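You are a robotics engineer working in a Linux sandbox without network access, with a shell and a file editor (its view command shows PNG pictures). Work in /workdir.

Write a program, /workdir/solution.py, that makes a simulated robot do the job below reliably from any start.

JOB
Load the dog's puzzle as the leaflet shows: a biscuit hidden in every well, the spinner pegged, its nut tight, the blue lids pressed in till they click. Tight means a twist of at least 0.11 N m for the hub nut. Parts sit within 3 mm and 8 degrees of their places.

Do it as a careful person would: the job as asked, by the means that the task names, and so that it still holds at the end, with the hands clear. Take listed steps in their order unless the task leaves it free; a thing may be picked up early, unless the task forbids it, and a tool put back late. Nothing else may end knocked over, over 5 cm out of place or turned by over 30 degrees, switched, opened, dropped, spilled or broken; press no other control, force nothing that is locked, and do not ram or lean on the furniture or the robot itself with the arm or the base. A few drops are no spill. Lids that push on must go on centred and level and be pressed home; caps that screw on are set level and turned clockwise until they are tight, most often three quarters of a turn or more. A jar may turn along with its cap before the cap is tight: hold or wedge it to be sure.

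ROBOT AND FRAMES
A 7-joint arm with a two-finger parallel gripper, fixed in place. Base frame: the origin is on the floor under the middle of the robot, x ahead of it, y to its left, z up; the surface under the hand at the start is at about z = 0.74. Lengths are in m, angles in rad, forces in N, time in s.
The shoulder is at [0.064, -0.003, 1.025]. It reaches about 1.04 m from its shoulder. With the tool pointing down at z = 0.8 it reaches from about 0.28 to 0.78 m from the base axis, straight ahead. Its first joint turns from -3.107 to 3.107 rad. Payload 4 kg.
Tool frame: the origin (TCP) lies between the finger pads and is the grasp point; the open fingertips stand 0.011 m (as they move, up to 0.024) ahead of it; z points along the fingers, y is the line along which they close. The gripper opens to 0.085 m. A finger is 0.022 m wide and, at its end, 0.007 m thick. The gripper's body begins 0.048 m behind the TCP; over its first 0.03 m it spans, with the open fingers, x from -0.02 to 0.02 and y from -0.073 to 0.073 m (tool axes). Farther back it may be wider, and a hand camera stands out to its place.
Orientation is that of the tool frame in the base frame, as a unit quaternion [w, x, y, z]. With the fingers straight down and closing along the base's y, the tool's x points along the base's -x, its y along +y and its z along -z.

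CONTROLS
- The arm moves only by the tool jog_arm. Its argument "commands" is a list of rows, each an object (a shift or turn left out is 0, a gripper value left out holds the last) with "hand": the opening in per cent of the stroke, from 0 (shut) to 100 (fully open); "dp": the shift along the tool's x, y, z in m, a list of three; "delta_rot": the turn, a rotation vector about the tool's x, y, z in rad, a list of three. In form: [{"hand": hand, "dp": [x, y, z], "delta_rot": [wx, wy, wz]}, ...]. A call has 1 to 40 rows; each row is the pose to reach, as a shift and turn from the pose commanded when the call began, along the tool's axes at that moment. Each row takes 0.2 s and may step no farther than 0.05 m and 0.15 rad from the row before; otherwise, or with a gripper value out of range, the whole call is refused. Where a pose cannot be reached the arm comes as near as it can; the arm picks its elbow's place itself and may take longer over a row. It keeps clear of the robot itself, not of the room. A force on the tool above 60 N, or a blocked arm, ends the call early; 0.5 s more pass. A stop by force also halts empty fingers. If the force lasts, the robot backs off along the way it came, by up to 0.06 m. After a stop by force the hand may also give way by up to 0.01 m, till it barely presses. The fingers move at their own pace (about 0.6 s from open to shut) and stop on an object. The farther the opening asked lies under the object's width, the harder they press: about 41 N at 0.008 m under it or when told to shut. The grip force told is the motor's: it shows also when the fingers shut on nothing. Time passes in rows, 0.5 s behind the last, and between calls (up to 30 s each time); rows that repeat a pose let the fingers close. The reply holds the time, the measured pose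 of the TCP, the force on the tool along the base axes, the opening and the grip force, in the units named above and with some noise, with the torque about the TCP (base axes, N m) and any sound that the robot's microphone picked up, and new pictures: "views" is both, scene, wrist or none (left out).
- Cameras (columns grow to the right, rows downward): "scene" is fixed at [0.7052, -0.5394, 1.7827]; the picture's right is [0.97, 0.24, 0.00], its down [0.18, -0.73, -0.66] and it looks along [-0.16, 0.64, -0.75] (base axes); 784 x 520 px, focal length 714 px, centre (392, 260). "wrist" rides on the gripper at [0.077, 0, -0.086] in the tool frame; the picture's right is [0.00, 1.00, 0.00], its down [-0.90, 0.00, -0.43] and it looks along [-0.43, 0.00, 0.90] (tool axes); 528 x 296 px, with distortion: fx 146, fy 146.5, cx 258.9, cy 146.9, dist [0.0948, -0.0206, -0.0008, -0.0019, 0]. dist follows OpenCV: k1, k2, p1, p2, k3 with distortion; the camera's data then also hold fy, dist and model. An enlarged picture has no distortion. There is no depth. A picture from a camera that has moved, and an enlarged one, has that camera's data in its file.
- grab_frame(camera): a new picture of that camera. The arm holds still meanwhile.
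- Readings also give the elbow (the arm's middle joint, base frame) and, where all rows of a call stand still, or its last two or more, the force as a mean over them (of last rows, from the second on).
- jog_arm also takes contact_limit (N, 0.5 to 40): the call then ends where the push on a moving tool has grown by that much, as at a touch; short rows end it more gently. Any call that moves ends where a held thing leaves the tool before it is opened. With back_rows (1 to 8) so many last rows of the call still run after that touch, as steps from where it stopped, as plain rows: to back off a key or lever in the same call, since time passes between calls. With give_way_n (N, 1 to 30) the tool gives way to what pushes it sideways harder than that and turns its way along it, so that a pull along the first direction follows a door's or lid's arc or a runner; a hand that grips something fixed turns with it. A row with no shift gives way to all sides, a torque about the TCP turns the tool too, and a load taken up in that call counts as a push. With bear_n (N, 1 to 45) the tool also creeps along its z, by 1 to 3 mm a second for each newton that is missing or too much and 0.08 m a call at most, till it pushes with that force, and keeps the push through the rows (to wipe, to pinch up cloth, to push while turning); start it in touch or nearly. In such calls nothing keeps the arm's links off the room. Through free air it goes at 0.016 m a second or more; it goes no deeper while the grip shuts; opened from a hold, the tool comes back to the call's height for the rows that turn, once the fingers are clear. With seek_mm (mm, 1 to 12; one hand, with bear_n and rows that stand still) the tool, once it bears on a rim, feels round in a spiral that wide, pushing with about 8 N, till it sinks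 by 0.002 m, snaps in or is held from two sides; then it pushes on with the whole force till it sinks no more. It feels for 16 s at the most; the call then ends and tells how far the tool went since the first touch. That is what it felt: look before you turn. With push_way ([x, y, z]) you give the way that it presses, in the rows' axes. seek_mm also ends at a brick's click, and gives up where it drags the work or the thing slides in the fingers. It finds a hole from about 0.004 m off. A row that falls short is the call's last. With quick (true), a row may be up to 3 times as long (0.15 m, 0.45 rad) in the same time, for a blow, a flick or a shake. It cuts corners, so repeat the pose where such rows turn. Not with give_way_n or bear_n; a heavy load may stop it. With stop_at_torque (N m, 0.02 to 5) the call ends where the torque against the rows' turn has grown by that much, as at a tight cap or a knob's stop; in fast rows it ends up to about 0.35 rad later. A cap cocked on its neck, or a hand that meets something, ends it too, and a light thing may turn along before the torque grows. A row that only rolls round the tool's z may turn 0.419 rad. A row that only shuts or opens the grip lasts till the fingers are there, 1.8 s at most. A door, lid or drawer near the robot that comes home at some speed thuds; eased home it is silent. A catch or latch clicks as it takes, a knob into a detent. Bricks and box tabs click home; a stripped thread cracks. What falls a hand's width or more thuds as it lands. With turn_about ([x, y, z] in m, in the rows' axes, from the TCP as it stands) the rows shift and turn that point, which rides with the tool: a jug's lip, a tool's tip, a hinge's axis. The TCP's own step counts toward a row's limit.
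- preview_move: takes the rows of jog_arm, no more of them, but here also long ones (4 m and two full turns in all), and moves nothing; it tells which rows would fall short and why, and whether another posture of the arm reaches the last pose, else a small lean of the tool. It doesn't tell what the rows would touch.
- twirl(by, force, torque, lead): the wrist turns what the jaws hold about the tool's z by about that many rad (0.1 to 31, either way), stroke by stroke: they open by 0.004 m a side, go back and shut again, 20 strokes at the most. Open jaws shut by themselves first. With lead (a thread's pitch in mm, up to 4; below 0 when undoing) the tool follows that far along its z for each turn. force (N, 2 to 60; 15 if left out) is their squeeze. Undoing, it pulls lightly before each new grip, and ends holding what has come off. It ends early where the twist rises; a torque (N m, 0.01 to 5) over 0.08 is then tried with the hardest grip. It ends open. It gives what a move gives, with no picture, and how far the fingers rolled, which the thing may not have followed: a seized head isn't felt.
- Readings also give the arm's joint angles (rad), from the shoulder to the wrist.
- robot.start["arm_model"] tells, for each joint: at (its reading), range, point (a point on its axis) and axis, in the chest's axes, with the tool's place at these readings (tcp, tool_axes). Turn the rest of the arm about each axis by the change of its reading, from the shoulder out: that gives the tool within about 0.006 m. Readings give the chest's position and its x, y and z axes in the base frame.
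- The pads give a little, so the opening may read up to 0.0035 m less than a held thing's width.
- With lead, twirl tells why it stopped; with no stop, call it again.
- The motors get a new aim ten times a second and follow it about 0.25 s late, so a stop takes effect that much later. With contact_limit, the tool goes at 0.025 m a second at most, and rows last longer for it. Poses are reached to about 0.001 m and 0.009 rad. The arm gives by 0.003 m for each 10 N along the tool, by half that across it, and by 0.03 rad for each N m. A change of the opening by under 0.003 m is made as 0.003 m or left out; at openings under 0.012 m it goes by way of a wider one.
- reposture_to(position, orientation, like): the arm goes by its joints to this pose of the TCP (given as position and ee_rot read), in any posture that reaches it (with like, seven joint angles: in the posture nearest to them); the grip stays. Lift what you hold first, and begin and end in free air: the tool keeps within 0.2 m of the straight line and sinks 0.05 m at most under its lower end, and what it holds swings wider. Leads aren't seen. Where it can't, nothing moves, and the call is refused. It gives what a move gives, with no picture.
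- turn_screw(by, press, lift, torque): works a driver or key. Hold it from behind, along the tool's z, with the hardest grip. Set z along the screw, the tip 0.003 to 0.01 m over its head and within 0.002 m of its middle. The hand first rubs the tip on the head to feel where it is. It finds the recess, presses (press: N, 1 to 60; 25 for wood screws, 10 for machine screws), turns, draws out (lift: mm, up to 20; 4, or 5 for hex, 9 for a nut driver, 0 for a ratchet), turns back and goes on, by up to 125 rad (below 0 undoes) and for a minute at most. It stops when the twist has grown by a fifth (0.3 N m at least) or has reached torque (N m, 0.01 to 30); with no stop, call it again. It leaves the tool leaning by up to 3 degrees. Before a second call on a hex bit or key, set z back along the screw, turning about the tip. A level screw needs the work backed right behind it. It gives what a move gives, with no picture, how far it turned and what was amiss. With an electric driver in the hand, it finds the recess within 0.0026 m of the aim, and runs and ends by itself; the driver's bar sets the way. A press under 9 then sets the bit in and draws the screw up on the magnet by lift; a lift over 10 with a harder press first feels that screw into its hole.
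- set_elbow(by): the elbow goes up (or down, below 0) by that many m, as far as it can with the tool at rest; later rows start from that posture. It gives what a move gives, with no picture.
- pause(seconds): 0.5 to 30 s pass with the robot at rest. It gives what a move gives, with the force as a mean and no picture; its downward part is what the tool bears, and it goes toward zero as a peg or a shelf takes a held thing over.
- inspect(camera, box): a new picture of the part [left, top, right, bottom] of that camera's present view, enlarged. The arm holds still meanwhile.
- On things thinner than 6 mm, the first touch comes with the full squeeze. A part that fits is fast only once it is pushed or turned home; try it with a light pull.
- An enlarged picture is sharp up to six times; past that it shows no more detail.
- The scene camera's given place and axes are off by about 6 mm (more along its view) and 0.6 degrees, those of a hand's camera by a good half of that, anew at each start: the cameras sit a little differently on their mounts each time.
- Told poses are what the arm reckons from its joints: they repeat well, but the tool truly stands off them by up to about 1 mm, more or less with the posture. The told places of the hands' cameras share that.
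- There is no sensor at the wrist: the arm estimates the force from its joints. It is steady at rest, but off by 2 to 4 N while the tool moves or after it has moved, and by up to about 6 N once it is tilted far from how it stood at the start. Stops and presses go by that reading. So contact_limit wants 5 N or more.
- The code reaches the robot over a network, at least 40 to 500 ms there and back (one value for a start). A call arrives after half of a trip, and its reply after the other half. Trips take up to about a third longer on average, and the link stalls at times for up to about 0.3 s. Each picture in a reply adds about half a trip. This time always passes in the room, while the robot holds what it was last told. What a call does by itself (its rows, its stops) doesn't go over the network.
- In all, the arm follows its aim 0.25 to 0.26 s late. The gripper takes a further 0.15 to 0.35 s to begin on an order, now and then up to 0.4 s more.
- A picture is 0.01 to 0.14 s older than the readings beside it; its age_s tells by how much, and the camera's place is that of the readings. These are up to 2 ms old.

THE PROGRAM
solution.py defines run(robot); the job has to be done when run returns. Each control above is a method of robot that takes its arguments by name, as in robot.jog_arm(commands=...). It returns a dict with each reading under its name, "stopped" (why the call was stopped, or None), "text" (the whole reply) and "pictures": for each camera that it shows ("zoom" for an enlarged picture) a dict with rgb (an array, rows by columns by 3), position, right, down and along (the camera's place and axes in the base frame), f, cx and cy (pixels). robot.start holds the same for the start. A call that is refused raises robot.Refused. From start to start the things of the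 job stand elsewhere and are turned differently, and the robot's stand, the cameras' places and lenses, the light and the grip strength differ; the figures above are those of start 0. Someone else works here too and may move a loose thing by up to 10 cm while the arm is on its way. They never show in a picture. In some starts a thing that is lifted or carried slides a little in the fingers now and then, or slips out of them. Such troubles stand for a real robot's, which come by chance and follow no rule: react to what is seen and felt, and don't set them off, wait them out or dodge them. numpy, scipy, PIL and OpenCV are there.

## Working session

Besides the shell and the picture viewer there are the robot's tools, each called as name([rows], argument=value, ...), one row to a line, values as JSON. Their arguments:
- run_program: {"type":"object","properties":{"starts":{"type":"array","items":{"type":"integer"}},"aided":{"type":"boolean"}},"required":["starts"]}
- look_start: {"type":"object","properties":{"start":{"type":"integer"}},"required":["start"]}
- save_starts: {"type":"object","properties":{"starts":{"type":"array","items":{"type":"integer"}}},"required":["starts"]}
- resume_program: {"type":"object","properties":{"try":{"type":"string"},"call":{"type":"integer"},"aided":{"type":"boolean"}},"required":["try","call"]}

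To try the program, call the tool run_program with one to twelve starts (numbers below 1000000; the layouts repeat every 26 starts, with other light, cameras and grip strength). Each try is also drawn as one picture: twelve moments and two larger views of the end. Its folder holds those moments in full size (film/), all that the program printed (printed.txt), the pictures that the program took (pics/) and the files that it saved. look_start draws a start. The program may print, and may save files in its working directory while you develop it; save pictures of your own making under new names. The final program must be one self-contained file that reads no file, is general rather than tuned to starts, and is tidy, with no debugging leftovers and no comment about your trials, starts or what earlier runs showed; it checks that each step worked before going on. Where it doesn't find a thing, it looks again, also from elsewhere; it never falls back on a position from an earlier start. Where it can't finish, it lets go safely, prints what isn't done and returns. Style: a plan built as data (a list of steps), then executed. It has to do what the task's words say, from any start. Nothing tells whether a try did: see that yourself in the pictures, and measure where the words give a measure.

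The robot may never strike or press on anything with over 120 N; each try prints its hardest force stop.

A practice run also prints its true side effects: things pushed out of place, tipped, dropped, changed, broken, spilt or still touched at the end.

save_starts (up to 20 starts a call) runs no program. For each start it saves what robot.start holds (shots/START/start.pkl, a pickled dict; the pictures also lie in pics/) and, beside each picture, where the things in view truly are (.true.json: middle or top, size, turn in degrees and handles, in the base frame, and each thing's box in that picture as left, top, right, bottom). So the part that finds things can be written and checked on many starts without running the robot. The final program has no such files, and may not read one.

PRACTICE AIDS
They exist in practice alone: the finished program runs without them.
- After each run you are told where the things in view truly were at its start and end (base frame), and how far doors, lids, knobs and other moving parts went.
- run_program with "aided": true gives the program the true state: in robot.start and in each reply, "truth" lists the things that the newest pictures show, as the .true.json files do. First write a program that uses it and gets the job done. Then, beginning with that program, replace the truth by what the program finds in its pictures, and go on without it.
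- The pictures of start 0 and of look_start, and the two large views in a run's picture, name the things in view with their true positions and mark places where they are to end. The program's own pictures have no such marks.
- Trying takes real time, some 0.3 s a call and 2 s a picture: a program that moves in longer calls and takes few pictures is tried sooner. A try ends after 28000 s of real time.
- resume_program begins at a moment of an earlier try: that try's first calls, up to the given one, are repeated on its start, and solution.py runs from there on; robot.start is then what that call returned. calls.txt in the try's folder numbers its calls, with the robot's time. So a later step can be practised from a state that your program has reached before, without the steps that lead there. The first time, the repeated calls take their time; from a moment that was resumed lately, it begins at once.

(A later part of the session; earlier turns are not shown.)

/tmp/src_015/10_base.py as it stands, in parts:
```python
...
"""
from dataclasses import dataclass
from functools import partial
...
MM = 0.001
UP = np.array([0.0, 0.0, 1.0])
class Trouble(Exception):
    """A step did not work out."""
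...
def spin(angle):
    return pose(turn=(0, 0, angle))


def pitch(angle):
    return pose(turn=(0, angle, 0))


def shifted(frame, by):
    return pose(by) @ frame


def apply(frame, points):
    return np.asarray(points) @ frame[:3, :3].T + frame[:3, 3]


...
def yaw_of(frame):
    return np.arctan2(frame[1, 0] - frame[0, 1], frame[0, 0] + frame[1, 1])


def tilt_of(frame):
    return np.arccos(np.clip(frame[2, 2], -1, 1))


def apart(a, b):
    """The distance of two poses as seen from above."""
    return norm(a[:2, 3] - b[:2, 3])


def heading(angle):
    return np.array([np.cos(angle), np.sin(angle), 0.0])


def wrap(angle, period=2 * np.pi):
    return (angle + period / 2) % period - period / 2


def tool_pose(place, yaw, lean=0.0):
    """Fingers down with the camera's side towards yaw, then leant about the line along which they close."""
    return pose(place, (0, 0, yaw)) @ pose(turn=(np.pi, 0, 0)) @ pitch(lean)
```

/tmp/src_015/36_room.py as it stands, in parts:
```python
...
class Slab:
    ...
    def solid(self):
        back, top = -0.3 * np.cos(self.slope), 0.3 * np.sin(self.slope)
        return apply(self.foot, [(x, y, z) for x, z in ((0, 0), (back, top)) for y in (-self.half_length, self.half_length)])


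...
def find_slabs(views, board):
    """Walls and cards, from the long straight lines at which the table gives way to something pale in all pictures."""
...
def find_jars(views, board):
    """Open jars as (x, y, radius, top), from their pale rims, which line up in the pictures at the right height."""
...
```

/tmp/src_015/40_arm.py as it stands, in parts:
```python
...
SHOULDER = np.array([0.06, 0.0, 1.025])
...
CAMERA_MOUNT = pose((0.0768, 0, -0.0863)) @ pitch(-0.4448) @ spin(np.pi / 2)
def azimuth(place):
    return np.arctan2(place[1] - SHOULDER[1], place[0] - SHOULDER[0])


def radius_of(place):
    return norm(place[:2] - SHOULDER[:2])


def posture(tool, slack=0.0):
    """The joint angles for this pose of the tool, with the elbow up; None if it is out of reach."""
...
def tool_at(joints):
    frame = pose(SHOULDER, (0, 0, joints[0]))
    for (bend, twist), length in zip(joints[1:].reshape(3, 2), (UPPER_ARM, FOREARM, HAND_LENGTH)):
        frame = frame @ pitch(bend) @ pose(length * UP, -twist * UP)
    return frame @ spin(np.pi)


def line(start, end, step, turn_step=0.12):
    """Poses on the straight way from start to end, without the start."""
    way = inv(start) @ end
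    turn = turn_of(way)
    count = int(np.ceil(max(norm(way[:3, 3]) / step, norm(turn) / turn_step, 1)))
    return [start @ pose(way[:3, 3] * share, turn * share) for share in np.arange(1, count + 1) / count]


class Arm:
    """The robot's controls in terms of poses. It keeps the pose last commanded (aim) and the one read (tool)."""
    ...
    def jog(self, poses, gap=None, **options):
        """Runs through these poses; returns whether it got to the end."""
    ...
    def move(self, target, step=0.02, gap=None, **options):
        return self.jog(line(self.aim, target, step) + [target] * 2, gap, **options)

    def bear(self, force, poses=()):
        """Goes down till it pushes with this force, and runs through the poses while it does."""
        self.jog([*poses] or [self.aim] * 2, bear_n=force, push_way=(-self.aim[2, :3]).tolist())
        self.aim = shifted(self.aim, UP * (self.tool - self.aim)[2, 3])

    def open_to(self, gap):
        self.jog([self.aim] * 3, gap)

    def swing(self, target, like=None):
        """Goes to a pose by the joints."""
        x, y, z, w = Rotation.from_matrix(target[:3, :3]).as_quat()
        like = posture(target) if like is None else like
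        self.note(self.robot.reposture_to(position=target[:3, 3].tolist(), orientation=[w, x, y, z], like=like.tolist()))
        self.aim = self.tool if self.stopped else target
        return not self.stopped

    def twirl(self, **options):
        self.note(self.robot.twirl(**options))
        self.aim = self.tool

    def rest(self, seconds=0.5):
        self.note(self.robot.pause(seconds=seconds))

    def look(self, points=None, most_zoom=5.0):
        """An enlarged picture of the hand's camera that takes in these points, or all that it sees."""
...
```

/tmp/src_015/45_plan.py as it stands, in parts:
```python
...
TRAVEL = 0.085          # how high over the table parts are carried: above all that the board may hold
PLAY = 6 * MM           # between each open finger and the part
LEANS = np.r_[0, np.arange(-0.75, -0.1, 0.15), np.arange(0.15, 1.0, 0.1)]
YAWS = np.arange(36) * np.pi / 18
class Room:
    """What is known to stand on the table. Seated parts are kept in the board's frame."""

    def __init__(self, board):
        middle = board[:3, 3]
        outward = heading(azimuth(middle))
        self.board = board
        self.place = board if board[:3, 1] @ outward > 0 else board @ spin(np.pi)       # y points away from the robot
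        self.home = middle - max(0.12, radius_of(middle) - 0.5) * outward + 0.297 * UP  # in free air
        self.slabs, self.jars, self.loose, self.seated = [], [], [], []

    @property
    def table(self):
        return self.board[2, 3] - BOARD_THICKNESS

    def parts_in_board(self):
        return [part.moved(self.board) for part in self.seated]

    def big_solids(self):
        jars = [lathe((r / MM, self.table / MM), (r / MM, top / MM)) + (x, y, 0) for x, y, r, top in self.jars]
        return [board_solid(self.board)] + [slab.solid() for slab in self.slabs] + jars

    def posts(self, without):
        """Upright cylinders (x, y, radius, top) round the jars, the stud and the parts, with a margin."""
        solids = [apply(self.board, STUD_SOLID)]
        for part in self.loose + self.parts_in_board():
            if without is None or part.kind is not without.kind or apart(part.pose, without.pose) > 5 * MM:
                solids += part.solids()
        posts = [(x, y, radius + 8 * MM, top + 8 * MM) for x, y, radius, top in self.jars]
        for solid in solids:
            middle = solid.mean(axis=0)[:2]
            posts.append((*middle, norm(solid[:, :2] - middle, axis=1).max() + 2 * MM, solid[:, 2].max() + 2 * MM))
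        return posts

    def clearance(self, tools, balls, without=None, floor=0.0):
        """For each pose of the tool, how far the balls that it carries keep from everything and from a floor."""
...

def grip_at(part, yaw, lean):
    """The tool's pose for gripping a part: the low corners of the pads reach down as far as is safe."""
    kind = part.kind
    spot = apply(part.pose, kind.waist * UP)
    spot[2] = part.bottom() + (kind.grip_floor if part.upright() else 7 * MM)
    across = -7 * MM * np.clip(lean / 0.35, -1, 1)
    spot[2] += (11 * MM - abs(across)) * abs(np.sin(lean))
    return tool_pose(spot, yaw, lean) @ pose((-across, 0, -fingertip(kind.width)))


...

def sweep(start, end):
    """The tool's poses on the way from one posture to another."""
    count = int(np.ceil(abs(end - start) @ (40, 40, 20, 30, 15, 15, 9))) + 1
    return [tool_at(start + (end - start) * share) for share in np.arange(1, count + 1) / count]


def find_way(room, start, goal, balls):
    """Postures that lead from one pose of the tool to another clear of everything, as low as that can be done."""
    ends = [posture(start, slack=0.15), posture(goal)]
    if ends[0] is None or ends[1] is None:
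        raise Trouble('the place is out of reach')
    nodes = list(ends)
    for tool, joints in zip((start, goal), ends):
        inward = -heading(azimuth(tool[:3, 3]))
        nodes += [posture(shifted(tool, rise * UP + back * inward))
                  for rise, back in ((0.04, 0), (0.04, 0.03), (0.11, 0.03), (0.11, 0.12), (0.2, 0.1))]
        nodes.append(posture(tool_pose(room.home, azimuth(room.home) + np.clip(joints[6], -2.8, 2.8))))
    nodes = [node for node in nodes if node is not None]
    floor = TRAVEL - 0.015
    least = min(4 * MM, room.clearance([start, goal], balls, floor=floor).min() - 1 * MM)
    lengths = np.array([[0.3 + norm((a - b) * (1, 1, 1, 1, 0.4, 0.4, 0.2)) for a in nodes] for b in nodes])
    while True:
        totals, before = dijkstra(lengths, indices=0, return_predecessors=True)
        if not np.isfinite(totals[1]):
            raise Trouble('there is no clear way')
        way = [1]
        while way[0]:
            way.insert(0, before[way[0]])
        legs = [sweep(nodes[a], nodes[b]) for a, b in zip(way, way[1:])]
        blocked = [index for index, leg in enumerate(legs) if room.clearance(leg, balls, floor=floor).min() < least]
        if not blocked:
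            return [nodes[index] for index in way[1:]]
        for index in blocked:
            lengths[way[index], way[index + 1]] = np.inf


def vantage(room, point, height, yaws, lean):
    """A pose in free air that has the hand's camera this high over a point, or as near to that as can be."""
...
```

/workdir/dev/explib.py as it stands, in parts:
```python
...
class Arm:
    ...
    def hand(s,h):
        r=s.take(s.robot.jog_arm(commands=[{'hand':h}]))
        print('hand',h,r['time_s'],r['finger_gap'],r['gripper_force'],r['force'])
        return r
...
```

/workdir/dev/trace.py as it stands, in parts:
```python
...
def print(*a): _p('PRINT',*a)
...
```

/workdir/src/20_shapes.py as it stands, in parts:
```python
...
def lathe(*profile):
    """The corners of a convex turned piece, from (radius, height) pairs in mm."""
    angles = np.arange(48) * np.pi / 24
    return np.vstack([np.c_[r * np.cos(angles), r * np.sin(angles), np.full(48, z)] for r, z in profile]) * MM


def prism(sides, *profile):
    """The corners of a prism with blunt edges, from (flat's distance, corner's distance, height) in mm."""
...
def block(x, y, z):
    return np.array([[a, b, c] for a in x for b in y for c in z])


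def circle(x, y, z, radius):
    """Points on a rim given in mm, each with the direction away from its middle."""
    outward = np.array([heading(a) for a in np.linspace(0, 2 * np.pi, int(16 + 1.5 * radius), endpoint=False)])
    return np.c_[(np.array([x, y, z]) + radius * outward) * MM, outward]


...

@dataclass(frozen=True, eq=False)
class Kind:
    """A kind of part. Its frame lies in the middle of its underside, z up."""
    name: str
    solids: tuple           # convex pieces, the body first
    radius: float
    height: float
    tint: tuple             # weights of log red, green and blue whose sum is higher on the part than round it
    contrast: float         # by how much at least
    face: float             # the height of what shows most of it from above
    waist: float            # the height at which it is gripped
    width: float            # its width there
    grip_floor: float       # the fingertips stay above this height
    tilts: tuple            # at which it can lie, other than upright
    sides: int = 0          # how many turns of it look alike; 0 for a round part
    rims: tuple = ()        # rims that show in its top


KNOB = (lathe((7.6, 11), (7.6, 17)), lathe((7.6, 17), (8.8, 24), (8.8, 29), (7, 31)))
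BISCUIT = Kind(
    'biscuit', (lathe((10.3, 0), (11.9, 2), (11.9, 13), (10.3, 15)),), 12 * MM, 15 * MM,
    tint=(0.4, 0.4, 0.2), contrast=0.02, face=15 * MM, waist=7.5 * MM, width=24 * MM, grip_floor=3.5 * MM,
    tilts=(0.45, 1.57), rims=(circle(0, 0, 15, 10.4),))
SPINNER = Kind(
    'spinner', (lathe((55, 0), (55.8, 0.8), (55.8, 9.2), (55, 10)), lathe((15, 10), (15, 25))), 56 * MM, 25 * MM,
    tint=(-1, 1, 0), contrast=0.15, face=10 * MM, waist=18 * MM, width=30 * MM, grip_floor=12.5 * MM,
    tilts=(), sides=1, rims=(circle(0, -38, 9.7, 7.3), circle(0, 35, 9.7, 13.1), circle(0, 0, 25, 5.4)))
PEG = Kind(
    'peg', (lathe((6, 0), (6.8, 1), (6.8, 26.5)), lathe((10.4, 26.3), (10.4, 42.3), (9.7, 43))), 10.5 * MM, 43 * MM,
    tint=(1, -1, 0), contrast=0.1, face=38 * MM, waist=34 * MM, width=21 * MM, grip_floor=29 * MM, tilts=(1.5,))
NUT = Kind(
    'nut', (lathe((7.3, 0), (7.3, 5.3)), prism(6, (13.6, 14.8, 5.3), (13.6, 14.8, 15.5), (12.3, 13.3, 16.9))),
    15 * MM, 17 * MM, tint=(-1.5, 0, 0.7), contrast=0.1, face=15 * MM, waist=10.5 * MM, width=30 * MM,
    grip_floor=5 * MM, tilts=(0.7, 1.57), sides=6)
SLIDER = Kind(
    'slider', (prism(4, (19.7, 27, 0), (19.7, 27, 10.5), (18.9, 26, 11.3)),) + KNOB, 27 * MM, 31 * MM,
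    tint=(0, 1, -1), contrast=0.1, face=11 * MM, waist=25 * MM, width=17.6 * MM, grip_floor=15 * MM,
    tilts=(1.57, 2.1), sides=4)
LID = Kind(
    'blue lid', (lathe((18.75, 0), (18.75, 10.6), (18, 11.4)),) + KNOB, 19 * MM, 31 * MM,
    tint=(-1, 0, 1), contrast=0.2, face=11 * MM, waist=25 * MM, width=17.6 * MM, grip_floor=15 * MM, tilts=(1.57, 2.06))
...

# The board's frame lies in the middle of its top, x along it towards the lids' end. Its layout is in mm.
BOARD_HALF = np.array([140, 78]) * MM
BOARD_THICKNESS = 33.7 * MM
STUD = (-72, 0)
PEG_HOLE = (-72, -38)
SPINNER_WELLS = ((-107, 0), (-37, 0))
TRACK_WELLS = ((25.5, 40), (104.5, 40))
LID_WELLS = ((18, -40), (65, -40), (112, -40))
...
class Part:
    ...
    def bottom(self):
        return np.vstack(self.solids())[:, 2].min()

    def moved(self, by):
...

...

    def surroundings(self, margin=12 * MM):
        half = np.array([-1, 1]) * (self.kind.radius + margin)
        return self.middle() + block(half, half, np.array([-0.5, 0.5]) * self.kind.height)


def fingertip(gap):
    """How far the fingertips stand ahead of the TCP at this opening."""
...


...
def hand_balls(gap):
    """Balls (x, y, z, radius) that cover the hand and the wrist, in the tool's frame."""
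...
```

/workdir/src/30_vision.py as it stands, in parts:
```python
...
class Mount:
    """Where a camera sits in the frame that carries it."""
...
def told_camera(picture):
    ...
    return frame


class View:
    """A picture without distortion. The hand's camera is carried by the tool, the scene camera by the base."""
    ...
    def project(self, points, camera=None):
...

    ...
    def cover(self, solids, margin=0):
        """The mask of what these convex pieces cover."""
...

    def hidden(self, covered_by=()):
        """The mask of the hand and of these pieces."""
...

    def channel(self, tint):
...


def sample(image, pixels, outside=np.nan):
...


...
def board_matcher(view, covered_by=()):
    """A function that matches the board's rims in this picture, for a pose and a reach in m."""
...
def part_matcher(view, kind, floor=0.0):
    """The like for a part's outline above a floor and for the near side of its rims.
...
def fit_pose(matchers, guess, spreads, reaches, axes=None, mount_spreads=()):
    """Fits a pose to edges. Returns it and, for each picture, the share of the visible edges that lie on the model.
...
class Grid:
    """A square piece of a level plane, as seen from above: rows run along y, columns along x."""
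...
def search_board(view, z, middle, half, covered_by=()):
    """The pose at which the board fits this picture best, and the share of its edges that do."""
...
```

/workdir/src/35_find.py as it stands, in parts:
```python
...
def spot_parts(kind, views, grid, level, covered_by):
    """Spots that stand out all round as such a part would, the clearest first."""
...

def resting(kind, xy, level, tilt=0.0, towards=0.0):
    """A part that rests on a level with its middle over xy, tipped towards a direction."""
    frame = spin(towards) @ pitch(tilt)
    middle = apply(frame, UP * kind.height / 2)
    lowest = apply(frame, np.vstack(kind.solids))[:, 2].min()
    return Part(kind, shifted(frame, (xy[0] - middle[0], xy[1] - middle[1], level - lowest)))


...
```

```bash
cd /workdir && python - <<'E'
p='src/20_shapes.py'; s=open(p).read()
old=s[s.index("@dataclass(frozen=True, eq=False)\nclass Kind"):s.index("# The board's frame lies")]
new='''@dataclass(frozen=True, eq=False)
class Kind:
    """A kind of part. Its frame lies in the middle of its underside, z up."""
    name: str
    solids: tuple           # convex pieces
    radius: float
    height: float
    colour: tuple           # log of red over green, and of green over blue
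    tint: tuple             # weights of log red, green and blue whose sum is higher on the part than round it
    contrast: float         # by how much at least
    face: float             # the height of what shows most of it from above
    waist: float            # the height at which it is gripped
    width: float            # its width there
    grip_floor: float       # the fingertips stay above this height
    tilts: tuple            # at which it can lie on a flat top, other than upright
    sides: int = 0          # how many turns of it look alike; 0 for a round part
    rims: tuple = ()        # rims that show in its top
    most_lean: float = 1.7  # of the fingers against its axis, when it is set in


KNOB = (lathe((7.6, 11), (7.6, 17)), lathe((7.6, 17), (8.8, 24), (8.8, 29), (7, 31)))
BISCUIT = Kind(
    'biscuit', (lathe((10.3, 0), (11.9, 2), (11.9, 13), (10.3, 15)),), 12 * MM, 15 * MM,
    colour=(0.38, 0.5), tint=(0.4, 0.4, 0.2), contrast=0.02, face=15 * MM,
    waist=7.5 * MM, width=24 * MM, grip_floor=3.5 * MM, tilts=(1.57,), rims=(circle(0, 0, 15, 10.4),))
SPINNER = Kind(
    'spinner', (lathe((55, 0), (55.8, 0.8), (55.8, 9.2), (55, 10)), lathe((15, 10), (15, 25))), 56 * MM, 25 * MM,
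    colour=(-0.55, 0.1), tint=(-1, 1, 0), contrast=0.15, face=10 * MM,
    waist=18 * MM, width=30 * MM, grip_floor=12.5 * MM, tilts=(), sides=1,
    rims=(circle(0, -38, 9.7, 7.3), circle(0, 35, 9.7, 13.1), circle(0, 0, 25, 5.4)))
PEG = Kind(
    'peg', (lathe((6, 0), (6.8, 1), (6.8, 26.5)), lathe((10.4, 26.3), (10.4, 42.3), (9.7, 43))), 10.5 * MM, 43 * MM,
    colour=(0.66, 0.17), tint=(1, -1, 0), contrast=0.1, face=38 * MM,
    waist=34 * MM, width=21 * MM, grip_floor=29 * MM, tilts=(1.5, np.pi))
NUT = Kind(
    'nut', (lathe((7.3, 0), (7.3, 5.3)), prism(6, (13.6, 14.8, 5.3), (13.6, 14.8, 15.5), (12.3, 13.3, 16.9))),
    15 * MM, 17 * MM, colour=(0.13, 0.1), tint=(-1.5, 0, 0.7), contrast=0.1, face=15 * MM,
    waist=10.5 * MM, width=30 * MM, grip_floor=5 * MM, tilts=(1.57, np.pi), sides=6, most_lean=0.06)
SLIDER = Kind(
    'slider', (prism(4, (19.7, 27, 0), (19.7, 27, 10.5), (18.9, 26, 11.3)), *KNOB), 27 * MM, 31 * MM,
    colour=(0.2, 0.67), tint=(0, 1, -1), contrast=0.1, face=11 * MM,
    waist=25 * MM, width=17.6 * MM, grip_floor=15 * MM, tilts=(1.57, 2.1), sides=4)
LID = Kind(
    'blue lid', (lathe((18.75, 0), (18.75, 10.6), (18, 11.4)), *KNOB), 19 * MM, 31 * MM,
    colour=(-0.18, -0.3), tint=(-1, 0, 1), contrast=0.2, face=11 * MM,
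    waist=25 * MM, width=17.6 * MM, grip_floor=15 * MM, tilts=(1.57, 2.06), most_lean=0.4)
KINDS = (SPINNER, SLIDER, LID, PEG, NUT, BISCUIT)

'''
s=s.replace(old,new)
s=s.replace('''    def surroundings(self''','''    def is_at(self, other):
        return self.kind is other.kind and norm((self.middle() - other.middle())[:2]) < 1.2 * self.kind.radius

    def surroundings(self''')
open(p,'w').write(s)

p='src/35_find.py'; s=open(p).read()
old=s[s.index("def resting("):]
new='''def resting(kind, xy, level, tilt=0.0, towards=0.0, twist=0.0):
    """A part that rests on a level with its middle over xy, tipped towards a direction."""
    frame = spin(towards) @ pitch(tilt) @ spin(twist)
    middle = apply(frame, UP * kind.height / 2)
    lowest = apply(frame, np.vstack(kind.solids))[:, 2].min()
    return Part(kind, shifted(frame, (xy[0] - middle[0], xy[1] - middle[1], level - lowest)))


def showing(views, part):
    """Those of the views that show this part free of the hand and the picture's border."""
    corners = block((-1, 1), (-1, 1), [0]) * min(0.7 * part.kind.radius, 13 * MM) + part.middle()
    return [view for view in views if sample(view.hidden(), view.project(corners), 1).max() == 0]


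def has_colour(part, views, floor=0.0):
    """Whether the pictures show the part's colour where it is taken to be, above a floor."""
    solids = [np.maximum(solid, (-np.inf, -np.inf, floor)) for solid in part.solids()]
    logs = np.vstack([view.log[view.cover(solids) > view.hidden()] for view in views])
    return len(logs) > 0 and norm(np.median(-np.diff(logs), axis=0) - part.kind.colour) < 0.3


def clearest(parts):
    return max(parts, key=lambda part: part.share)


def refit(guess, views, slack, sink, tip, matcher=part_matcher):
    """Fits a part that may lie off the guess by about slack sideways, sink in height and tip in its tilt."""
    kind = guess.kind
    turn = 0.3 if kind.sides or not guess.upright() else 1e-4
    frame, shares = fit_pose([matcher(view, kind) for view in views], guess.pose, (slack, slack, sink, tip, tip, turn),
                             np.r_[np.geomspace(1.3 * slack, 1 * MM, 4), 0.8 * MM], pose(guess.middle()))
    return Part(kind, frame, shares.mean())


def turns_of(part, views):
    """The turns of a part about its own axis that are worth a fit: for the spinner, that which shows its holes."""
    kind = part.kind
    if kind is not SPINNER:
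        yaws = np.arange(0, 2 * np.pi / kind.sides, 0.4) if kind.sides else [0]
        return [Part(kind, part.pose @ spin(yaw)) for yaw in yaws]
    holes = np.vstack([rim[:, :3] - rim[:, 3:] * inward for rim in kind.rims[:2] for inward in (3 * MM, 6 * MM)])
    frames = [part.pose @ spin(yaw) for yaw in np.arange(0, 2 * np.pi, 0.04)]
    points, paleness = np.array([apply(frame, holes) for frame in frames]), 0
    for view in views:
        green = sample(np.where(view.hidden(), np.nan, view.channel(kind.tint)), view.project(points))
        if np.isfinite(green).any():
            paleness += np.nansum(np.nanmedian(green) - green, axis=1)
    return [Part(kind, frames[np.argmax(paleness)])]


def fit_upright(kind, views, xy, level):
    guess = resting(kind, xy, level)
    sink = 4 * MM if kind is BISCUIT else 1 * MM
    if kind in (SPINNER, PEG):
        guess = refit(guess, views, 12 * MM, sink, 0.002)
    return clearest(refit(turned, views, 5 * MM, sink, 0.002) for turned in turns_of(guess, views))


def fit_resting(kind, views, xy, level):
    """Fits a part near xy on a level, whether it stands, leans on something or lies."""
    upright = fit_upright(kind, views, xy, level)
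    if upright.share > 0.8:
        return upright
    ways, fits = np.arange(10) * np.pi / 5, []
    for way in ways:
        leaning = resting(kind, xy, level, 0.4 if kind is BISCUIT else 0.25, way, yaw_of(upright.pose) - way)
        fits.append(refit(leaning, views, 6 * MM, 3 * MM, 0.25))
        fits += [refit(resting(kind, xy, level, tilt, way), views, 6 * MM, 1 * MM, 0.01) for tilt in kind.tilts]
    tipped = refit(clearest(fits), views, 2 * MM, 1 * MM, 0.03)
    if kind is BISCUIT and tilt_of(tipped.pose) > np.pi / 2:
        tipped.pose = tipped.pose @ pose(kind.height * UP, (np.pi, 0, 0))
    return tipped if tipped.share > upright.share + 0.08 and -3 * MM < tipped.bottom() - level < 9 * MM else upright


def find_parts(kind, views, grid, level, covered_by, tipped):
    """Parts of this kind that the pictures show on a level; with tipped, also those that don't stand upright."""
    found = []
    for rank, xy in enumerate(spot_parts(kind, views, grid, level, covered_by)[:40 if kind is BISCUIT else 12]):
        guess = resting(kind, xy, level)
        near = showing(views, guess)
        if near and (kind is PEG or has_colour(guess, near)):
            part = (fit_resting if tipped and rank < 12 else fit_upright)(kind, near, xy, level)
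            if part.share > (0.42 if part.upright() else 0.55) and has_colour(part, near):
                found.append(part)
    return found


def fit_held(guess, view, slide, tip):
    """Fits a part given in the tool's frame, which may have slid along the pads and tipped between them."""
    kind = guess.kind
    axes = view.carrier @ pose(apply(guess.pose, kind.waist * UP))
    frame, shares = fit_pose([part_matcher(view, kind)], view.carrier @ guess.pose,
                             (max(slide, 1 * MM), 1 * MM, slide, 0.003, tip, 0.05 if kind.sides else 1e-4),
                             np.geomspace(max(slide, 2 * MM), 0.8 * MM, 5), axes)
    return Part(kind, inv(view.carrier) @ frame, shares[0])


def find_slide(held, view):
    """The part in the fingers, however it has slid or tipped there."""
    waist = pose(apply(held.pose, held.kind.waist * UP))
    found = fit_held(held, view, 3 * MM, 0.05)
    if found.share > 0.8:
        return found
    other = clearest(fit_held(held.moved(waist @ pose((x * MM, 0, z * MM), (0, tip, 0)) @ inv(waist)), view, 4 * MM, 0.15)
                     for x, z in ((0, 0), (0, 6), (-5, 3), (5, 3)) for tip in (0, -0.3, 0.3))
    return other if other.share > found.share + 0.08 else found


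'''
s=s.replace(old,new); open(p,'w').write(s)

p='src/45_plan.py'; s=open(p).read()
old=s[s.index("def grip_at("):s.index("def sweep(")]
new='''def lean_on(hold):
    """How far the fingers lean against the axis of a part that they hold like this."""
    return np.pi - tilt_of(hold)


def grip_at(part, yaw, lean):
    """The tool's pose for gripping a part: the low corners of the pads reach down as far as is safe."""
    kind, tilt = part.kind, tilt_of(part.pose)
    spot = apply(part.pose, kind.waist * UP)
    spot[2] = max(part.bottom() + 3 * MM, spot[2] - kind.waist + kind.grip_floor)
    if kind is BISCUIT and 0.13 < tilt < 1.3:
        spot[2] = part.bottom() + 7 * MM
    across = -7 * MM * np.clip(lean / 0.35, -1, 1)
    spot[2] += (11 * MM - abs(across)) * abs(np.sin(lean))
    return tool_pose(spot, yaw, lean) @ pose((-across, 0, -fingertip(kind.width)))


def grip_yaws(part):
    """The directions in which the pads lie flat on the part."""
    if np.sin(tilt_of(part.pose)) < 0.13:
        return YAWS
    return np.arctan2(part.pose[1, 2], part.pose[0, 2]) + np.array([0, np.pi, -0.2, 0.2, np.pi - 0.2, np.pi + 0.2])


def best_seating(room, held, seat):
    """The cost and the tool's pose of the best way to bring a held part to a seat."""
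    kind = held.kind
    if lean_on(held.pose) > kind.most_lean or (kind is NUT and norm(held.pose[:2, 3]) > 2 * MM):
        return np.inf, None
    yaws = np.arange(4) * np.pi / 2 if kind is SLIDER else YAWS
    tips = (0, -0.3, 0.3) if kind is BISCUIT else (0,)
    about = pose(held.middle())
    tools = [seat @ spin(yaw) @ inv(held.pose) @ about @ pitch(tip) @ inv(about) for tip in tips for yaw in yaws]
    costs = room.costs(tools, kind.width + PLAY, room.rise(seat)) + np.repeat(np.abs(tips) * 5, len(yaws))
    if kind is SPINNER:
        costs[1:] += 1.5
    return costs.min(), tools[costs.argmin()]


def best_grip(room, part, seat=None, leans=LEANS):
    """The cost and the tool's pose of the best grip on a part that is to go to a seat, if need be by way of a new grip."""
    tools = [grip_at(part, yaw, lean) for lean in leans for yaw in grip_yaws(part)]
    costs = room.costs(tools, part.kind.width + 2 * PLAY, room.rise(part.pose), part)
    best, known = (np.inf, None), {}
    for index in np.argsort(costs):
        if costs[index] >= best[0]:
            break
        held = part.moved(inv(tools[index]))
        alike = index if part.kind in (SPINNER, SLIDER) else tuple(held.pose[:3, 2].round(2))
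        if alike not in known:
            known[alike] = 0 if seat is None else min(best_seating(room, held, seat)[0], 8 + 8 * lean_on(held.pose) ** 2)
        cost = costs[index] + known[alike] + 10 * abs(held.pose[1, 2])
        if cost < best[0]:
            best = (cost, tools[index])
    return best


def best_rest(room, held):
    """The tool's pose that stands a held part on a free spot as upright as can be, where it is easy to grip again."""
    balls, best = np.vstack([hand_balls(held.kind.width + PLAY), held_balls(held)]), (np.inf, None)
    for spot, doubt in room.free:
        turns = [tool_pose((0, 0, 0), yaw, lean) for lean in LEANS for yaw in YAWS[::3]]
        parts = [held.moved(turn) for turn in turns]
        tools = [shifted(turn, spot - (*part.middle()[:2], part.bottom())) for turn, part in zip(turns, parts)]
        costs = room.costs(tools, held.kind.width + PLAY, room.rise(pose(spot))) + doubt
        costs += 20 * np.array([tilt_of(part.pose) for part in parts])
        costs += 3 * min(best_grip(room, resting(held.kind, spot, spot[2]), leans=[0])[0], 3)
        costs[[lowest_of(tool, balls) < spot[2] - 2.5 * MM for tool in tools]] = np.inf
        costs[room.clearance(tools, held_balls(held)) < 0] = np.inf
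        if costs.min() < best[0]:
            best = (costs.min(), tools[costs.argmin()])
    return best[1]


def held_balls(held):
    """Balls that cover a part in the hand."""
    if held is None:
        return np.zeros((0, 4))
    points = np.vstack([solid[::4] for solid in held.solids()])
    return np.c_[points, np.full(len(points), 2 * MM)]


def lowest_of(tool, balls):
    return (apply(tool, balls[:, :3])[:, 2] - balls[:, 3]).min()


'''
s=s.replace(old,new)
s=s.replace("        self.slabs, self.jars, self.loose, self.seated = [], [], [], []\n","""        self.slabs, self.jars, self.loose = [], [], []
        self.seated = {}    # for each seat, the part in it, in the board's frame
        self.free = []      # spots from which parts were taken, each with a cost for the doubt that it is flat
""")
s=s.replace('''    """What is known to stand on the table. Seated parts are kept in the board's frame."""''','''    """What is known to stand on the table."""''')
s=s.replace("for part in self.seated]","for part in self.seated.values()]")
s=s.replace("if without is None or part.kind is not without.kind or apart(part.pose, without.pose) > 5 * MM:","if without is None or not part.is_at(without):")
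s=s.replace('''    ends = [posture(start, slack=0.15), posture(goal)]
    if ends[0] is None or ends[1] is None:
        raise Trouble('the place is out of reach')
''','''    ends = [posture(start, slack=0.3), posture(goal)]
    if ends[0] is None or ends[1] is None:
        raise Trouble('the place is out of reach')
''')
open(p,'w').write(s)
E
cat > src/50_job.py <<'E'
# ------------------------------------------------------------------------------------------------------------ job

# The hand's turn, its height over the board and its lean.
CALIBRATION = ((2.6, 0.16, 0), (1.4, 0.11, 0), (0, 0.13, 0), (0, 0.12, 0.35), (-1.4, 0.11, 0), (-2.6, 0.16, 0))
# The camera's places (along the table, across it), its height, the hand's turns to choose from, and its lean.
SURVEYS = ((((-0.17, -0.24), (0, -0.16), (0.17, -0.24)), 0.43, (0,), 0.45),
           (((0.26, -0.06), (0, -0.12), (-0.26, -0.06)), 0.36, (-2.4, 2.4, np.pi), 0.25),
           (((-0.27, -0.14), (0, -0.25), (0.27, -0.14)), 0.36, (0,), 0.45))
TOUCH = 7               # N; the least push that the arm tells from its own noise
GIVE = 0.3 * MM         # how far the arm gives for each newton
NUT_TORQUE = 0.18       # N m; well over the 0.11 that counts as tight


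@dataclass(frozen=True, eq=False)
class Seat:
    """Where a part belongs, in the board's frame and in mm."""
    kind: Kind
    spot: tuple
    level: float            # of its underside when it is home
    entry: float            # of its underside where it meets the rim
    let_go: float           # of its underside, at the most, when it is in
    play: float = 0.5       # how far it may be off sideways and still go in
    run_in: float = 0.0     # where along the board it is put in, to be slid home from there

    def pose(self, level=None):
        return pose(np.array([*self.spot, self.level if level is None else level]) * MM)


class Job:
    """The things that the steps of the plan do."""

    def __init__(self, robot):
        self.arm = Arm(robot)
        self.room = None
        self.held = None            # the part in the fingers, in the tool's frame
        self.grip_gap = 0.0         # the opening with which it was gripped
        self.ruled_out = []         # parts that a close look did not confirm
        self.missing = set()        # the kinds of which a part has moved or fallen since the last look round
        self.wary = set()           # the kinds of which a part may sit in a seat unknown to the plan
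        self.surveys = 0

    # Moving

    def balls(self):
        return np.vstack([hand_balls(self.arm.gap), held_balls(self.held)])

    def travel(self, goal, gap=None):
        arm = self.arm
        if gap is not None and abs(gap - arm.gap) > 3 * MM:
            arm.open_to(gap)
        if not np.allclose(goal, arm.aim, atol=1 * MM):
            for joints in find_way(self.room, arm.aim, goal, self.balls()):
                if not arm.swing(tool_at(joints), joints):
                    raise Trouble(f'the arm stopped on its way: {arm.stopped}')
            arm.rest()
        self.check_hold()

    def rise(self):
        """Straight up to the height for travel."""
        arm = self.arm
        wanting = self.room.table + TRAVEL - lowest_of(arm.aim, self.balls())
        if wanting > 5 * MM:
            arm.move(shifted(arm.aim, UP * wanting), 8 * MM)

    def lower(self, target, start):
        """Straight down onto target: briskly to start above it, then by touch. Returns whether nothing was met."""
        arm = self.arm
        if not arm.move(shifted(target, start * UP), 4 * MM, contact_limit=2 * TOUCH):
            return False
        return arm.move(shifted(target, (arm.aim - arm.tool)[:3, 3] * (1, 1, 0)), 1 * MM, contact_limit=TOUCH)

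    def go_over(self, point, yaws=YAWS[::3]):
        """Takes the hand's camera over a point for a close look."""
        self.travel(vantage(self.room, np.r_[point[:2], self.room.table], 0.23, yaws, 0.15))

    # Finding the board and the obstacles

    def covers(self):
        """The parts that may hide something of the board."""
        parts = [part for part in self.room.parts_in_board() if part.kind is not BISCUIT]
        parts += [self.held.moved(self.arm.tool)] if self.held else []
        return [solid for part in parts for solid in part.solids()]

    def look_at_board(self, board):
        return self.arm.look(apply(board, block((-0.155, 0.155), (-0.09, 0.09), [0])))

    def fit_board(self, guess):
        matcher = board_matcher(self.look_at_board(guess), self.covers())
        board, shares = fit_pose([matcher], guess, (0.005, 0.005, 1e-5, 1e-5, 1e-5, 0.05), np.array([4, 2, 1, 1]) * MM)
        return board if shares[0] > 0.6 else None

    def follow_board(self):
        """Measures where the board is now, from here or else from above. Returns whether all is as expected."""
        room, before = self.room, self.room.board
        board = self.fit_board(before)
        if board is not None:
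            room.board = board
            return apart(board, before) < 3 * MM
        for roll in (0, 1.5, -1.5):
            self.travel(vantage(room, before[:3, 3] - 0.05 * room.place[:3, 1], 0.27, [azimuth(before[:3, 3]) + roll], 0.4))
            found, _ = search_board(self.arm.look(), before[2, 3], before[:3, 3], 0.3)
            room.board = level_at(found, before[2, 3])
            board = self.fit_board(room.board)
            room.board = before if board is None else board
            if board is not None:
                return False
        raise Trouble('the board is not to be seen')

    def find_board(self):
        """Finds the board in the scene camera's picture and takes the hand to its near side."""
        arm = self.arm
        picture = arm.robot.grab_frame(camera='scene')['pictures']['scene']
        board, share = search_board(View(picture, Mount(told_camera(picture))), 0.773, (0.3, 0), 0.85)
        if share < 0.3:
            raise Trouble('the board is not to be seen')
        self.room = Room(level_at(board, 0.773))
        home = self.room.home
        raised = shifted(arm.aim, UP * max(0, home[2] - arm.aim[2, 3]))
        arm.jog(line(arm.aim, raised, 0.03) + line(raised, shifted(raised, home - raised[:3, 3]), 0.04), 0)
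        arm.swing(tool_pose(home, azimuth(home) + np.clip(arm.joints[6], -2.5, 2.5)))

    def calibrate(self):
        """Fits the camera's place on the hand and the board's pose to pictures of the board from all round."""
        room, views = self.room, []
        middle = room.board[:3, 3]
        place = SHOULDER + heading(azimuth(middle)) * min(radius_of(middle) - 0.07, 0.62)
        side = np.copysign(1, self.arm.joints[6])
        for roll, height, lean in CALIBRATION:
            self.travel(tool_pose([*place[:2], middle[2] + height], azimuth(middle) + side * roll, lean))
            views.append(self.look_at_board(room.board))
        self.arm.mount.frame = CAMERA_MOUNT
        board, _ = search_board(views[3], middle[2], middle, 0.28)
        board, shares = fit_pose([board_matcher(view) for view in views], board, (0.02, 0.02, 0.003, 0.003, 0.003, 0.1),
                                 np.array([10, 7, 5, 3, 2, 1, 1]) * MM, mount_spreads=(0.005,) * 3 + (0.01,) * 3)
        if shares.min() < 0.7:
            raise Trouble('the pictures of the board do not agree')
        room.board = level_at(board, board[2, 3])

    def map_obstacles(self):
        room, views = self.room, []
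        for spot in ((0.16, -0.09), (0, -0.05), (-0.16, -0.09)):
            self.travel(vantage(room, apply(room.place, (*spot, 0)), 0.39, [yaw_of(room.place) + np.pi / 2], 0.45), 0)
            views.append(self.arm.look())
        room.slabs, room.jars = find_slabs(views, room.board), find_jars(views, room.board)

    # Finding the parts

    def note_loose(self, parts):
        room = self.room
        for part in sorted(parts, key=lambda part: -part.share):
            known = room.loose + room.parts_in_board() + (self.ruled_out if part.share < 0.75 else [])
            if not any(part.is_at(other) for other in known):
                room.loose.append(part)

    def survey(self, kinds=KINDS):
        """Looks the table over, each time from other places, and notes the loose parts."""
        arm, room = self.arm, self.room
        spots, height, turns, lean = SURVEYS[self.surveys % len(SURVEYS)]
        yaws = yaw_of(room.place) + np.pi / 2 + np.array(turns)
        tiles = []
        for spot in spots:
            self.travel(vantage(room, apply(room.place, (*spot, -BOARD_THICKNESS)), height, yaws, lean), 0)
            for u, v in ((-1, -1), (-1, 1), (1, -1), (1, 1)):
                rays = [(-0.04 * u, -0.04 * v - 0.35, 1), (1.08 * u, 0.6 * v - 0.35, 1)]
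                tiles.append(arm.look(apply(arm.tool @ CAMERA_MOUNT, rays)))
        grid = Grid(room.place[:3, 3], 0.56, 2 * MM)
        for kind in kinds:
            self.note_loose(find_parts(kind, tiles, grid, room.table, room.big_solids() + self.covers(), self.surveys > 0))
        self.surveys += 1

    def search_near(self, kind, point):
        """Looks from two sides for a part that lies near a point, on the table or on the board."""
        room, views = self.room, []
        for side in (1, -1):
            yaws = azimuth(point) + side * np.array([0.8, 1.4, 2.0])
            self.travel(vantage(room, np.r_[point[:2], room.table], 0.32, yaws, 0.3), 0)
            views.append(self.arm.look(point + block((-0.16, 0.16), (-0.16, 0.16), [0])))
        self.follow_board()
        grid = Grid(point, 0.22, 2 * MM)
        parts = find_parts(kind, views, grid, room.table, room.big_solids(), True)
        for level in (-8 * MM, 0, 10 * MM):
            found = find_parts(kind, views, Grid(room.board[:3, 3], 0.17, 2 * MM), room.board[2, 3] + level, [], True)
            parts += [part for part in found if (abs(apply(inv(room.board), part.middle())[:2]) < BOARD_HALF).all()]
        self.note_loose(parts)

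    def choose(self, kind, seat):
        """The loose part of this kind that is surest and easiest to bring to the seat."""
        while self.missing:
            self.search_near(*self.missing.pop())
        if not any(part.kind is kind for part in self.room.loose):
            self.survey([kind])
        parts = [part for part in self.room.loose if part.kind is kind]
        if not parts:
            raise Trouble(f'no {kind.name} is to be seen')
        return min(parts, key=lambda part: min(best_grip(self.room, part, seat)[0], 30) + 30 * max(0, 0.65 - part.share))

    def lose(self, part, why):
        """Gives up a part as gone from where it was; it will be looked for near there."""
        self.missing.add((part.kind, tuple(part.middle())))
        self.wary.add(part.kind)
        raise Trouble(f'the {part.kind.name} {why}')

    def adopt(self, part, found, views):
        """Puts a close measurement in the place of what was known of a loose part, if it shows that part."""
        if found.share < 0.6 or not has_colour(found, views):
            self.room.loose.remove(part)
            self.ruled_out.append(part)
            if part.share > 0.55:
                self.lose(part, 'is not where it was seen')
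            raise Trouble(f'what looked like a {part.kind.name} is none')
        part.pose, part.share = found.pose, found.share

    def examine(self, part, seat):
        """Measures a loose part from above the way it is likely to be gripped; from a second side too if in doubt."""
        arm, room, kind = self.arm, self.room, part.kind
        grip = best_grip(room, part, seat)[1]
        if grip is None:
            self.go_over(part.middle())
        else:
            self.travel(shifted(grip, room.rise(part.pose)), kind.width + 2 * PLAY)
        xy, level = part.middle()[:2], room.level_under(part)
        views = [arm.look(part.surroundings(0.02))]
        found = fit_resting(kind, views, xy, level)
        if found.share > 0.4 and (found.share < 0.7 or not found.upright()):
            self.go_over(found.middle(), yaw_of(arm.aim @ pose(turn=(np.pi, 0, 0))) + np.array([-2, -1.5, -1, 1, 1.5, 2]))
            views.append(arm.look(found.surroundings(0.02)))
            found = fit_resting(kind, views, found.middle()[:2], level)
        self.adopt(part, found, views)
        return views

    def settle(self, part, views):
        """Fits a loose part closely, with a preference for the level of what it stands on."""
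        if not part.upright():
            return refit(part, views, 2 * MM, 1 * MM, 0.1)
        guess = part.moved(pose(UP * (self.room.level_under(part) - part.bottom())))
        return refit(guess, views, 2 * MM, 0.3 * MM, 0.002)

    # Gripping and carrying

    def close_on(self, part, grip):
        """Goes down round a part and grips it."""
        arm, kind = self.arm, part.kind
        if not self.lower(grip, 6 * MM):
            if arm.tool[2, 3] > grip[2, 3] + 5 * MM:
                raise Trouble(f'something is in the way at the {kind.name}')
            arm.move(shifted(arm.aim, 1.5 * MM * UP))
        arm.open_to(kind.width - (5 if kind is BISCUIT else 8) * MM)
        if abs(arm.gap - kind.width + 0.5 * MM) > 3 * MM:
            raise Trouble(f'the fingers did not close on the {kind.name}')
        self.grip_gap = arm.gap

    def pick(self, part, seat):
        arm, room, kind = self.arm, self.room, part.kind
        views = self.examine(part, seat)
        grip = best_grip(room, part, seat)[1]
        if grip is None:
            room.loose.remove(part)
            raise Trouble(f'the {kind.name} can not be gripped where it lies')
        self.travel(shifted(grip, room.rise(part.pose)), kind.width + 2 * PLAY)
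        top = np.vstack(part.solids())[:, 2].max()
        near = shifted(grip, UP * (top + 8 * MM - lowest_of(grip, self.balls())))
        if not arm.move(near, 5 * MM, contact_limit=2 * TOUCH):
            raise Trouble(f'something is in the way over the {kind.name}')
        before = part.middle()
        views.append(arm.look(part.surroundings(0.02)))
        self.adopt(part, min(self.settle(part, views), self.settle(part, views[-1:]), key=lambda fit: fit.share > 0.5), views[-1:])
        self.close_on(part, shifted(grip, part.middle() - before))
        view = arm.look(part.surroundings())
        found = self.settle(part, [view])
        self.held = (found if found.share > 0.7 else part).moved(inv(view.carrier))
        room.loose.remove(part)
        flat = part.upright() and abs(part.bottom() - room.table) < 2 * MM
        room.free.append((np.r_[part.middle()[:2], part.bottom()], 0 if flat else 5))
        self.rise()
        self.check_hold()

    def check_hold(self):
        if self.held and self.arm.gap < self.grip_gap - 2.5 * MM:
            part, self.held = self.held.moved(self.arm.tool), None
            self.lose(part, 'has slipped out of the fingers')

    def measure_held(self):
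        """Measures the part in the fingers anew. Returns whether it sits there much as it did."""
        arm, held = self.arm, self.held
        view = arm.look(held.moved(arm.tool).surroundings())
        found = find_slide(held, view)
        slide = inv(held.pose) @ found.pose
        if found.share > 0.55 and (norm(slide[:3, 3]) > 2 * MM or tilt_of(slide) > 0.06):
            self.held = found
            return False
        found = fit_held(held, view, 0.3 * MM, 0.003)
        if found.share > 0.7:
            self.held = found
        return True

    def set_down(self):
        """Stands the held part on the table, to be gripped anew."""
        room = self.room
        self.measure_held()
        tool = best_rest(room, self.held)
        if tool is None:
            raise Trouble(f'there is no room to put the {self.held.kind.name} down')
        self.travel(shifted(tool, UP * TRAVEL))
        self.lower(shifted(tool, -1 * MM * UP), 7 * MM)
        self.check_hold()
        part = self.held.moved(self.arm.tool)
        room.loose.append(resting(part.kind, part.middle(), part.bottom()) if tilt_of(part.pose) < 0.5 else part)
        self.let_go(part.kind)

    def let_go(self, kind):
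        """Takes the push off, opens the fingers and draws back."""
        arm, self.held = self.arm, None
        if arm.force[2] > TOUCH:
            arm.move(shifted(arm.aim, UP * GIVE * (arm.force[2] - 4)), 3 * MM)
        arm.open_to(max(arm.gap, kind.width + PLAY))
        self.rise()

    # Setting in

    def held_place(self):
        """Where the middle of the held part's underside is in the board's frame, in mm."""
        return (inv(self.room.board) @ self.arm.tool @ self.held.pose)[:3, 3] / MM

    def hover_over(self, seat):
        """Carries the held part over its seat, till board and part are as expected. Returns the pose that seats it."""
        room = self.room
        for _ in range(4):
            goal = room.board @ seat.pose(seat.let_go)
            cost, tool = best_seating(room, self.held, goal)
            if cost == np.inf:
                raise Trouble(f'the {seat.kind.name} can not be set in as it is held')
            self.travel(shifted(tool, room.rise(goal)))
            seated = inv(room.board) @ tool @ self.held.pose
            if self.measure_held() and self.follow_board():
                return room.board @ shifted(seated, np.array([seat.run_in, 0, -seat.let_go]) * MM) @ inv(self.held.pose)
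        raise Trouble(f'the {seat.kind.name} or the board keeps moving')

    def peck(self, seat, aside):
        """Brings the held part down on its seat's rim, steering by the readings. Returns the level that it gets to."""
        arm = self.arm
        for height in (2.6, 1.9, 1.3, 0.8):
            miss = self.room.board[:3, :3] @ (np.r_[seat.spot + aside, seat.entry + height] - self.held_place()) * MM
            arm.jog([shifted(arm.aim, miss if height > 2 else (*miss[:2], -0.6 * MM))])
        arm.jog(line(arm.aim, shifted(arm.aim, -4.5 * MM * UP), 1 * MM))
        self.check_hold()
        return self.held_place()[2]

    def feel_in(self, seat):
        """Pecks round the seat, farther and farther out, till the part dips clearly under the rim."""
        rim = seat.entry - 1.2
        for k in (0, 1, 2, 3, 4, 0, 5, 6, 7, 8, 9, 10, 11, 12, 13, 14, 15, 16):
            level = self.peck(seat, seat.play * np.sqrt(k) * heading(2.4 * k)[:2] + (seat.run_in, 0))
            if level < rim - 1.3:
                return True
            rim = max(rim, level)
            self.arm.jog([shifted(self.arm.aim, 6 * MM * UP)])
        return False

    def push_down(self, seat):
        """Bears lightly on the held part till it is down, with a wiggle wherever it sticks."""
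        arm, level, sticks = self.arm, self.held_place()[2], 0
        while level > seat.let_go and sticks < 4:
            wiggle = [shifted(arm.aim, 1 * MM * heading(a)) for a in np.arange(9) * np.pi / 4] if sticks else []
            arm.bear(10, wiggle + [arm.aim] * 3)
            self.check_hold()
            level, before = self.held_place()[2], level
            sticks = sticks + 1 if level > before - 1 else 0

    def set_in(self, seat):
        """Lowers the held part into its seat. Returns whether it is in."""
        arm = self.arm
        tool = self.hover_over(seat)
        if seat.kind is BISCUIT:
            self.lower(shifted(tool, UP * (seat.let_go - 2) * MM), 6 * MM)
        elif arm.move(shifted(tool, UP * (seat.entry + 4) * MM), 3 * MM, contact_limit=2 * TOUCH) and self.feel_in(seat):
            self.push_down(seat)
        else:
            self.check_hold()
            return False
        self.check_hold()
        x, _, level = self.held_place()
        if seat.run_in and level <= seat.let_go:
            arm.move(shifted(arm.aim, self.room.board[:3, 0] * (seat.spot[0] - x) * MM), 1 * MM)
        return level <= seat.let_go

    def bring(self, seat):
        """Fetches a part and sets it into the seat; it is gripped anew on the way where that has to be."""
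        room = self.room
        for _ in range(4):
            goal = room.board @ seat.pose(seat.let_go)
            if self.held is None:
                self.pick(self.choose(seat.kind, goal), goal)
            if best_seating(room, self.held, goal)[0] < np.inf:
                break
            self.set_down()
        else:
            raise Trouble(f'no grip brings the {seat.kind.name} to its seat')
        for _ in range(2):
            if self.set_in(seat):
                return
            self.rise()
        raise Trouble(f'the {seat.kind.name} does not go in')

    # Checking

    def see_seated(self, seat, overhead=False):
        """The part in this seat as it looks from here, or else from above, in the board's frame."""
        room, kind = self.room, seat.kind
        if overhead or kind is SPINNER:
            self.go_over((room.board @ seat.pose())[:3, 3])
            if not self.follow_board():
                self.go_over((room.board @ seat.pose())[:3, 3])
        home = Part(kind, room.board @ seat.pose())
        views = [self.arm.look(home.surroundings(0.02))]
        floor = room.board[2, 3] + (9.5 if kind is PEG else -0.5) * MM
        matcher = top_matcher if kind is BISCUIT else partial(part_matcher, floor=floor)
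        levels = (seat.level, seat.let_go - 1) if kind in (NUT, LID) else (seat.level,)
        found = clearest(refit(turned, views, 2 * MM, 2 * MM, 0.02, matcher) for level in levels
                         for turned in turns_of(Part(kind, room.board @ seat.pose(level)), views))
        part = found.moved(inv(room.board))
        if (found.share > 0.55 and apart(part.pose, seat.pose()) < 2.8 * MM and part.upright()
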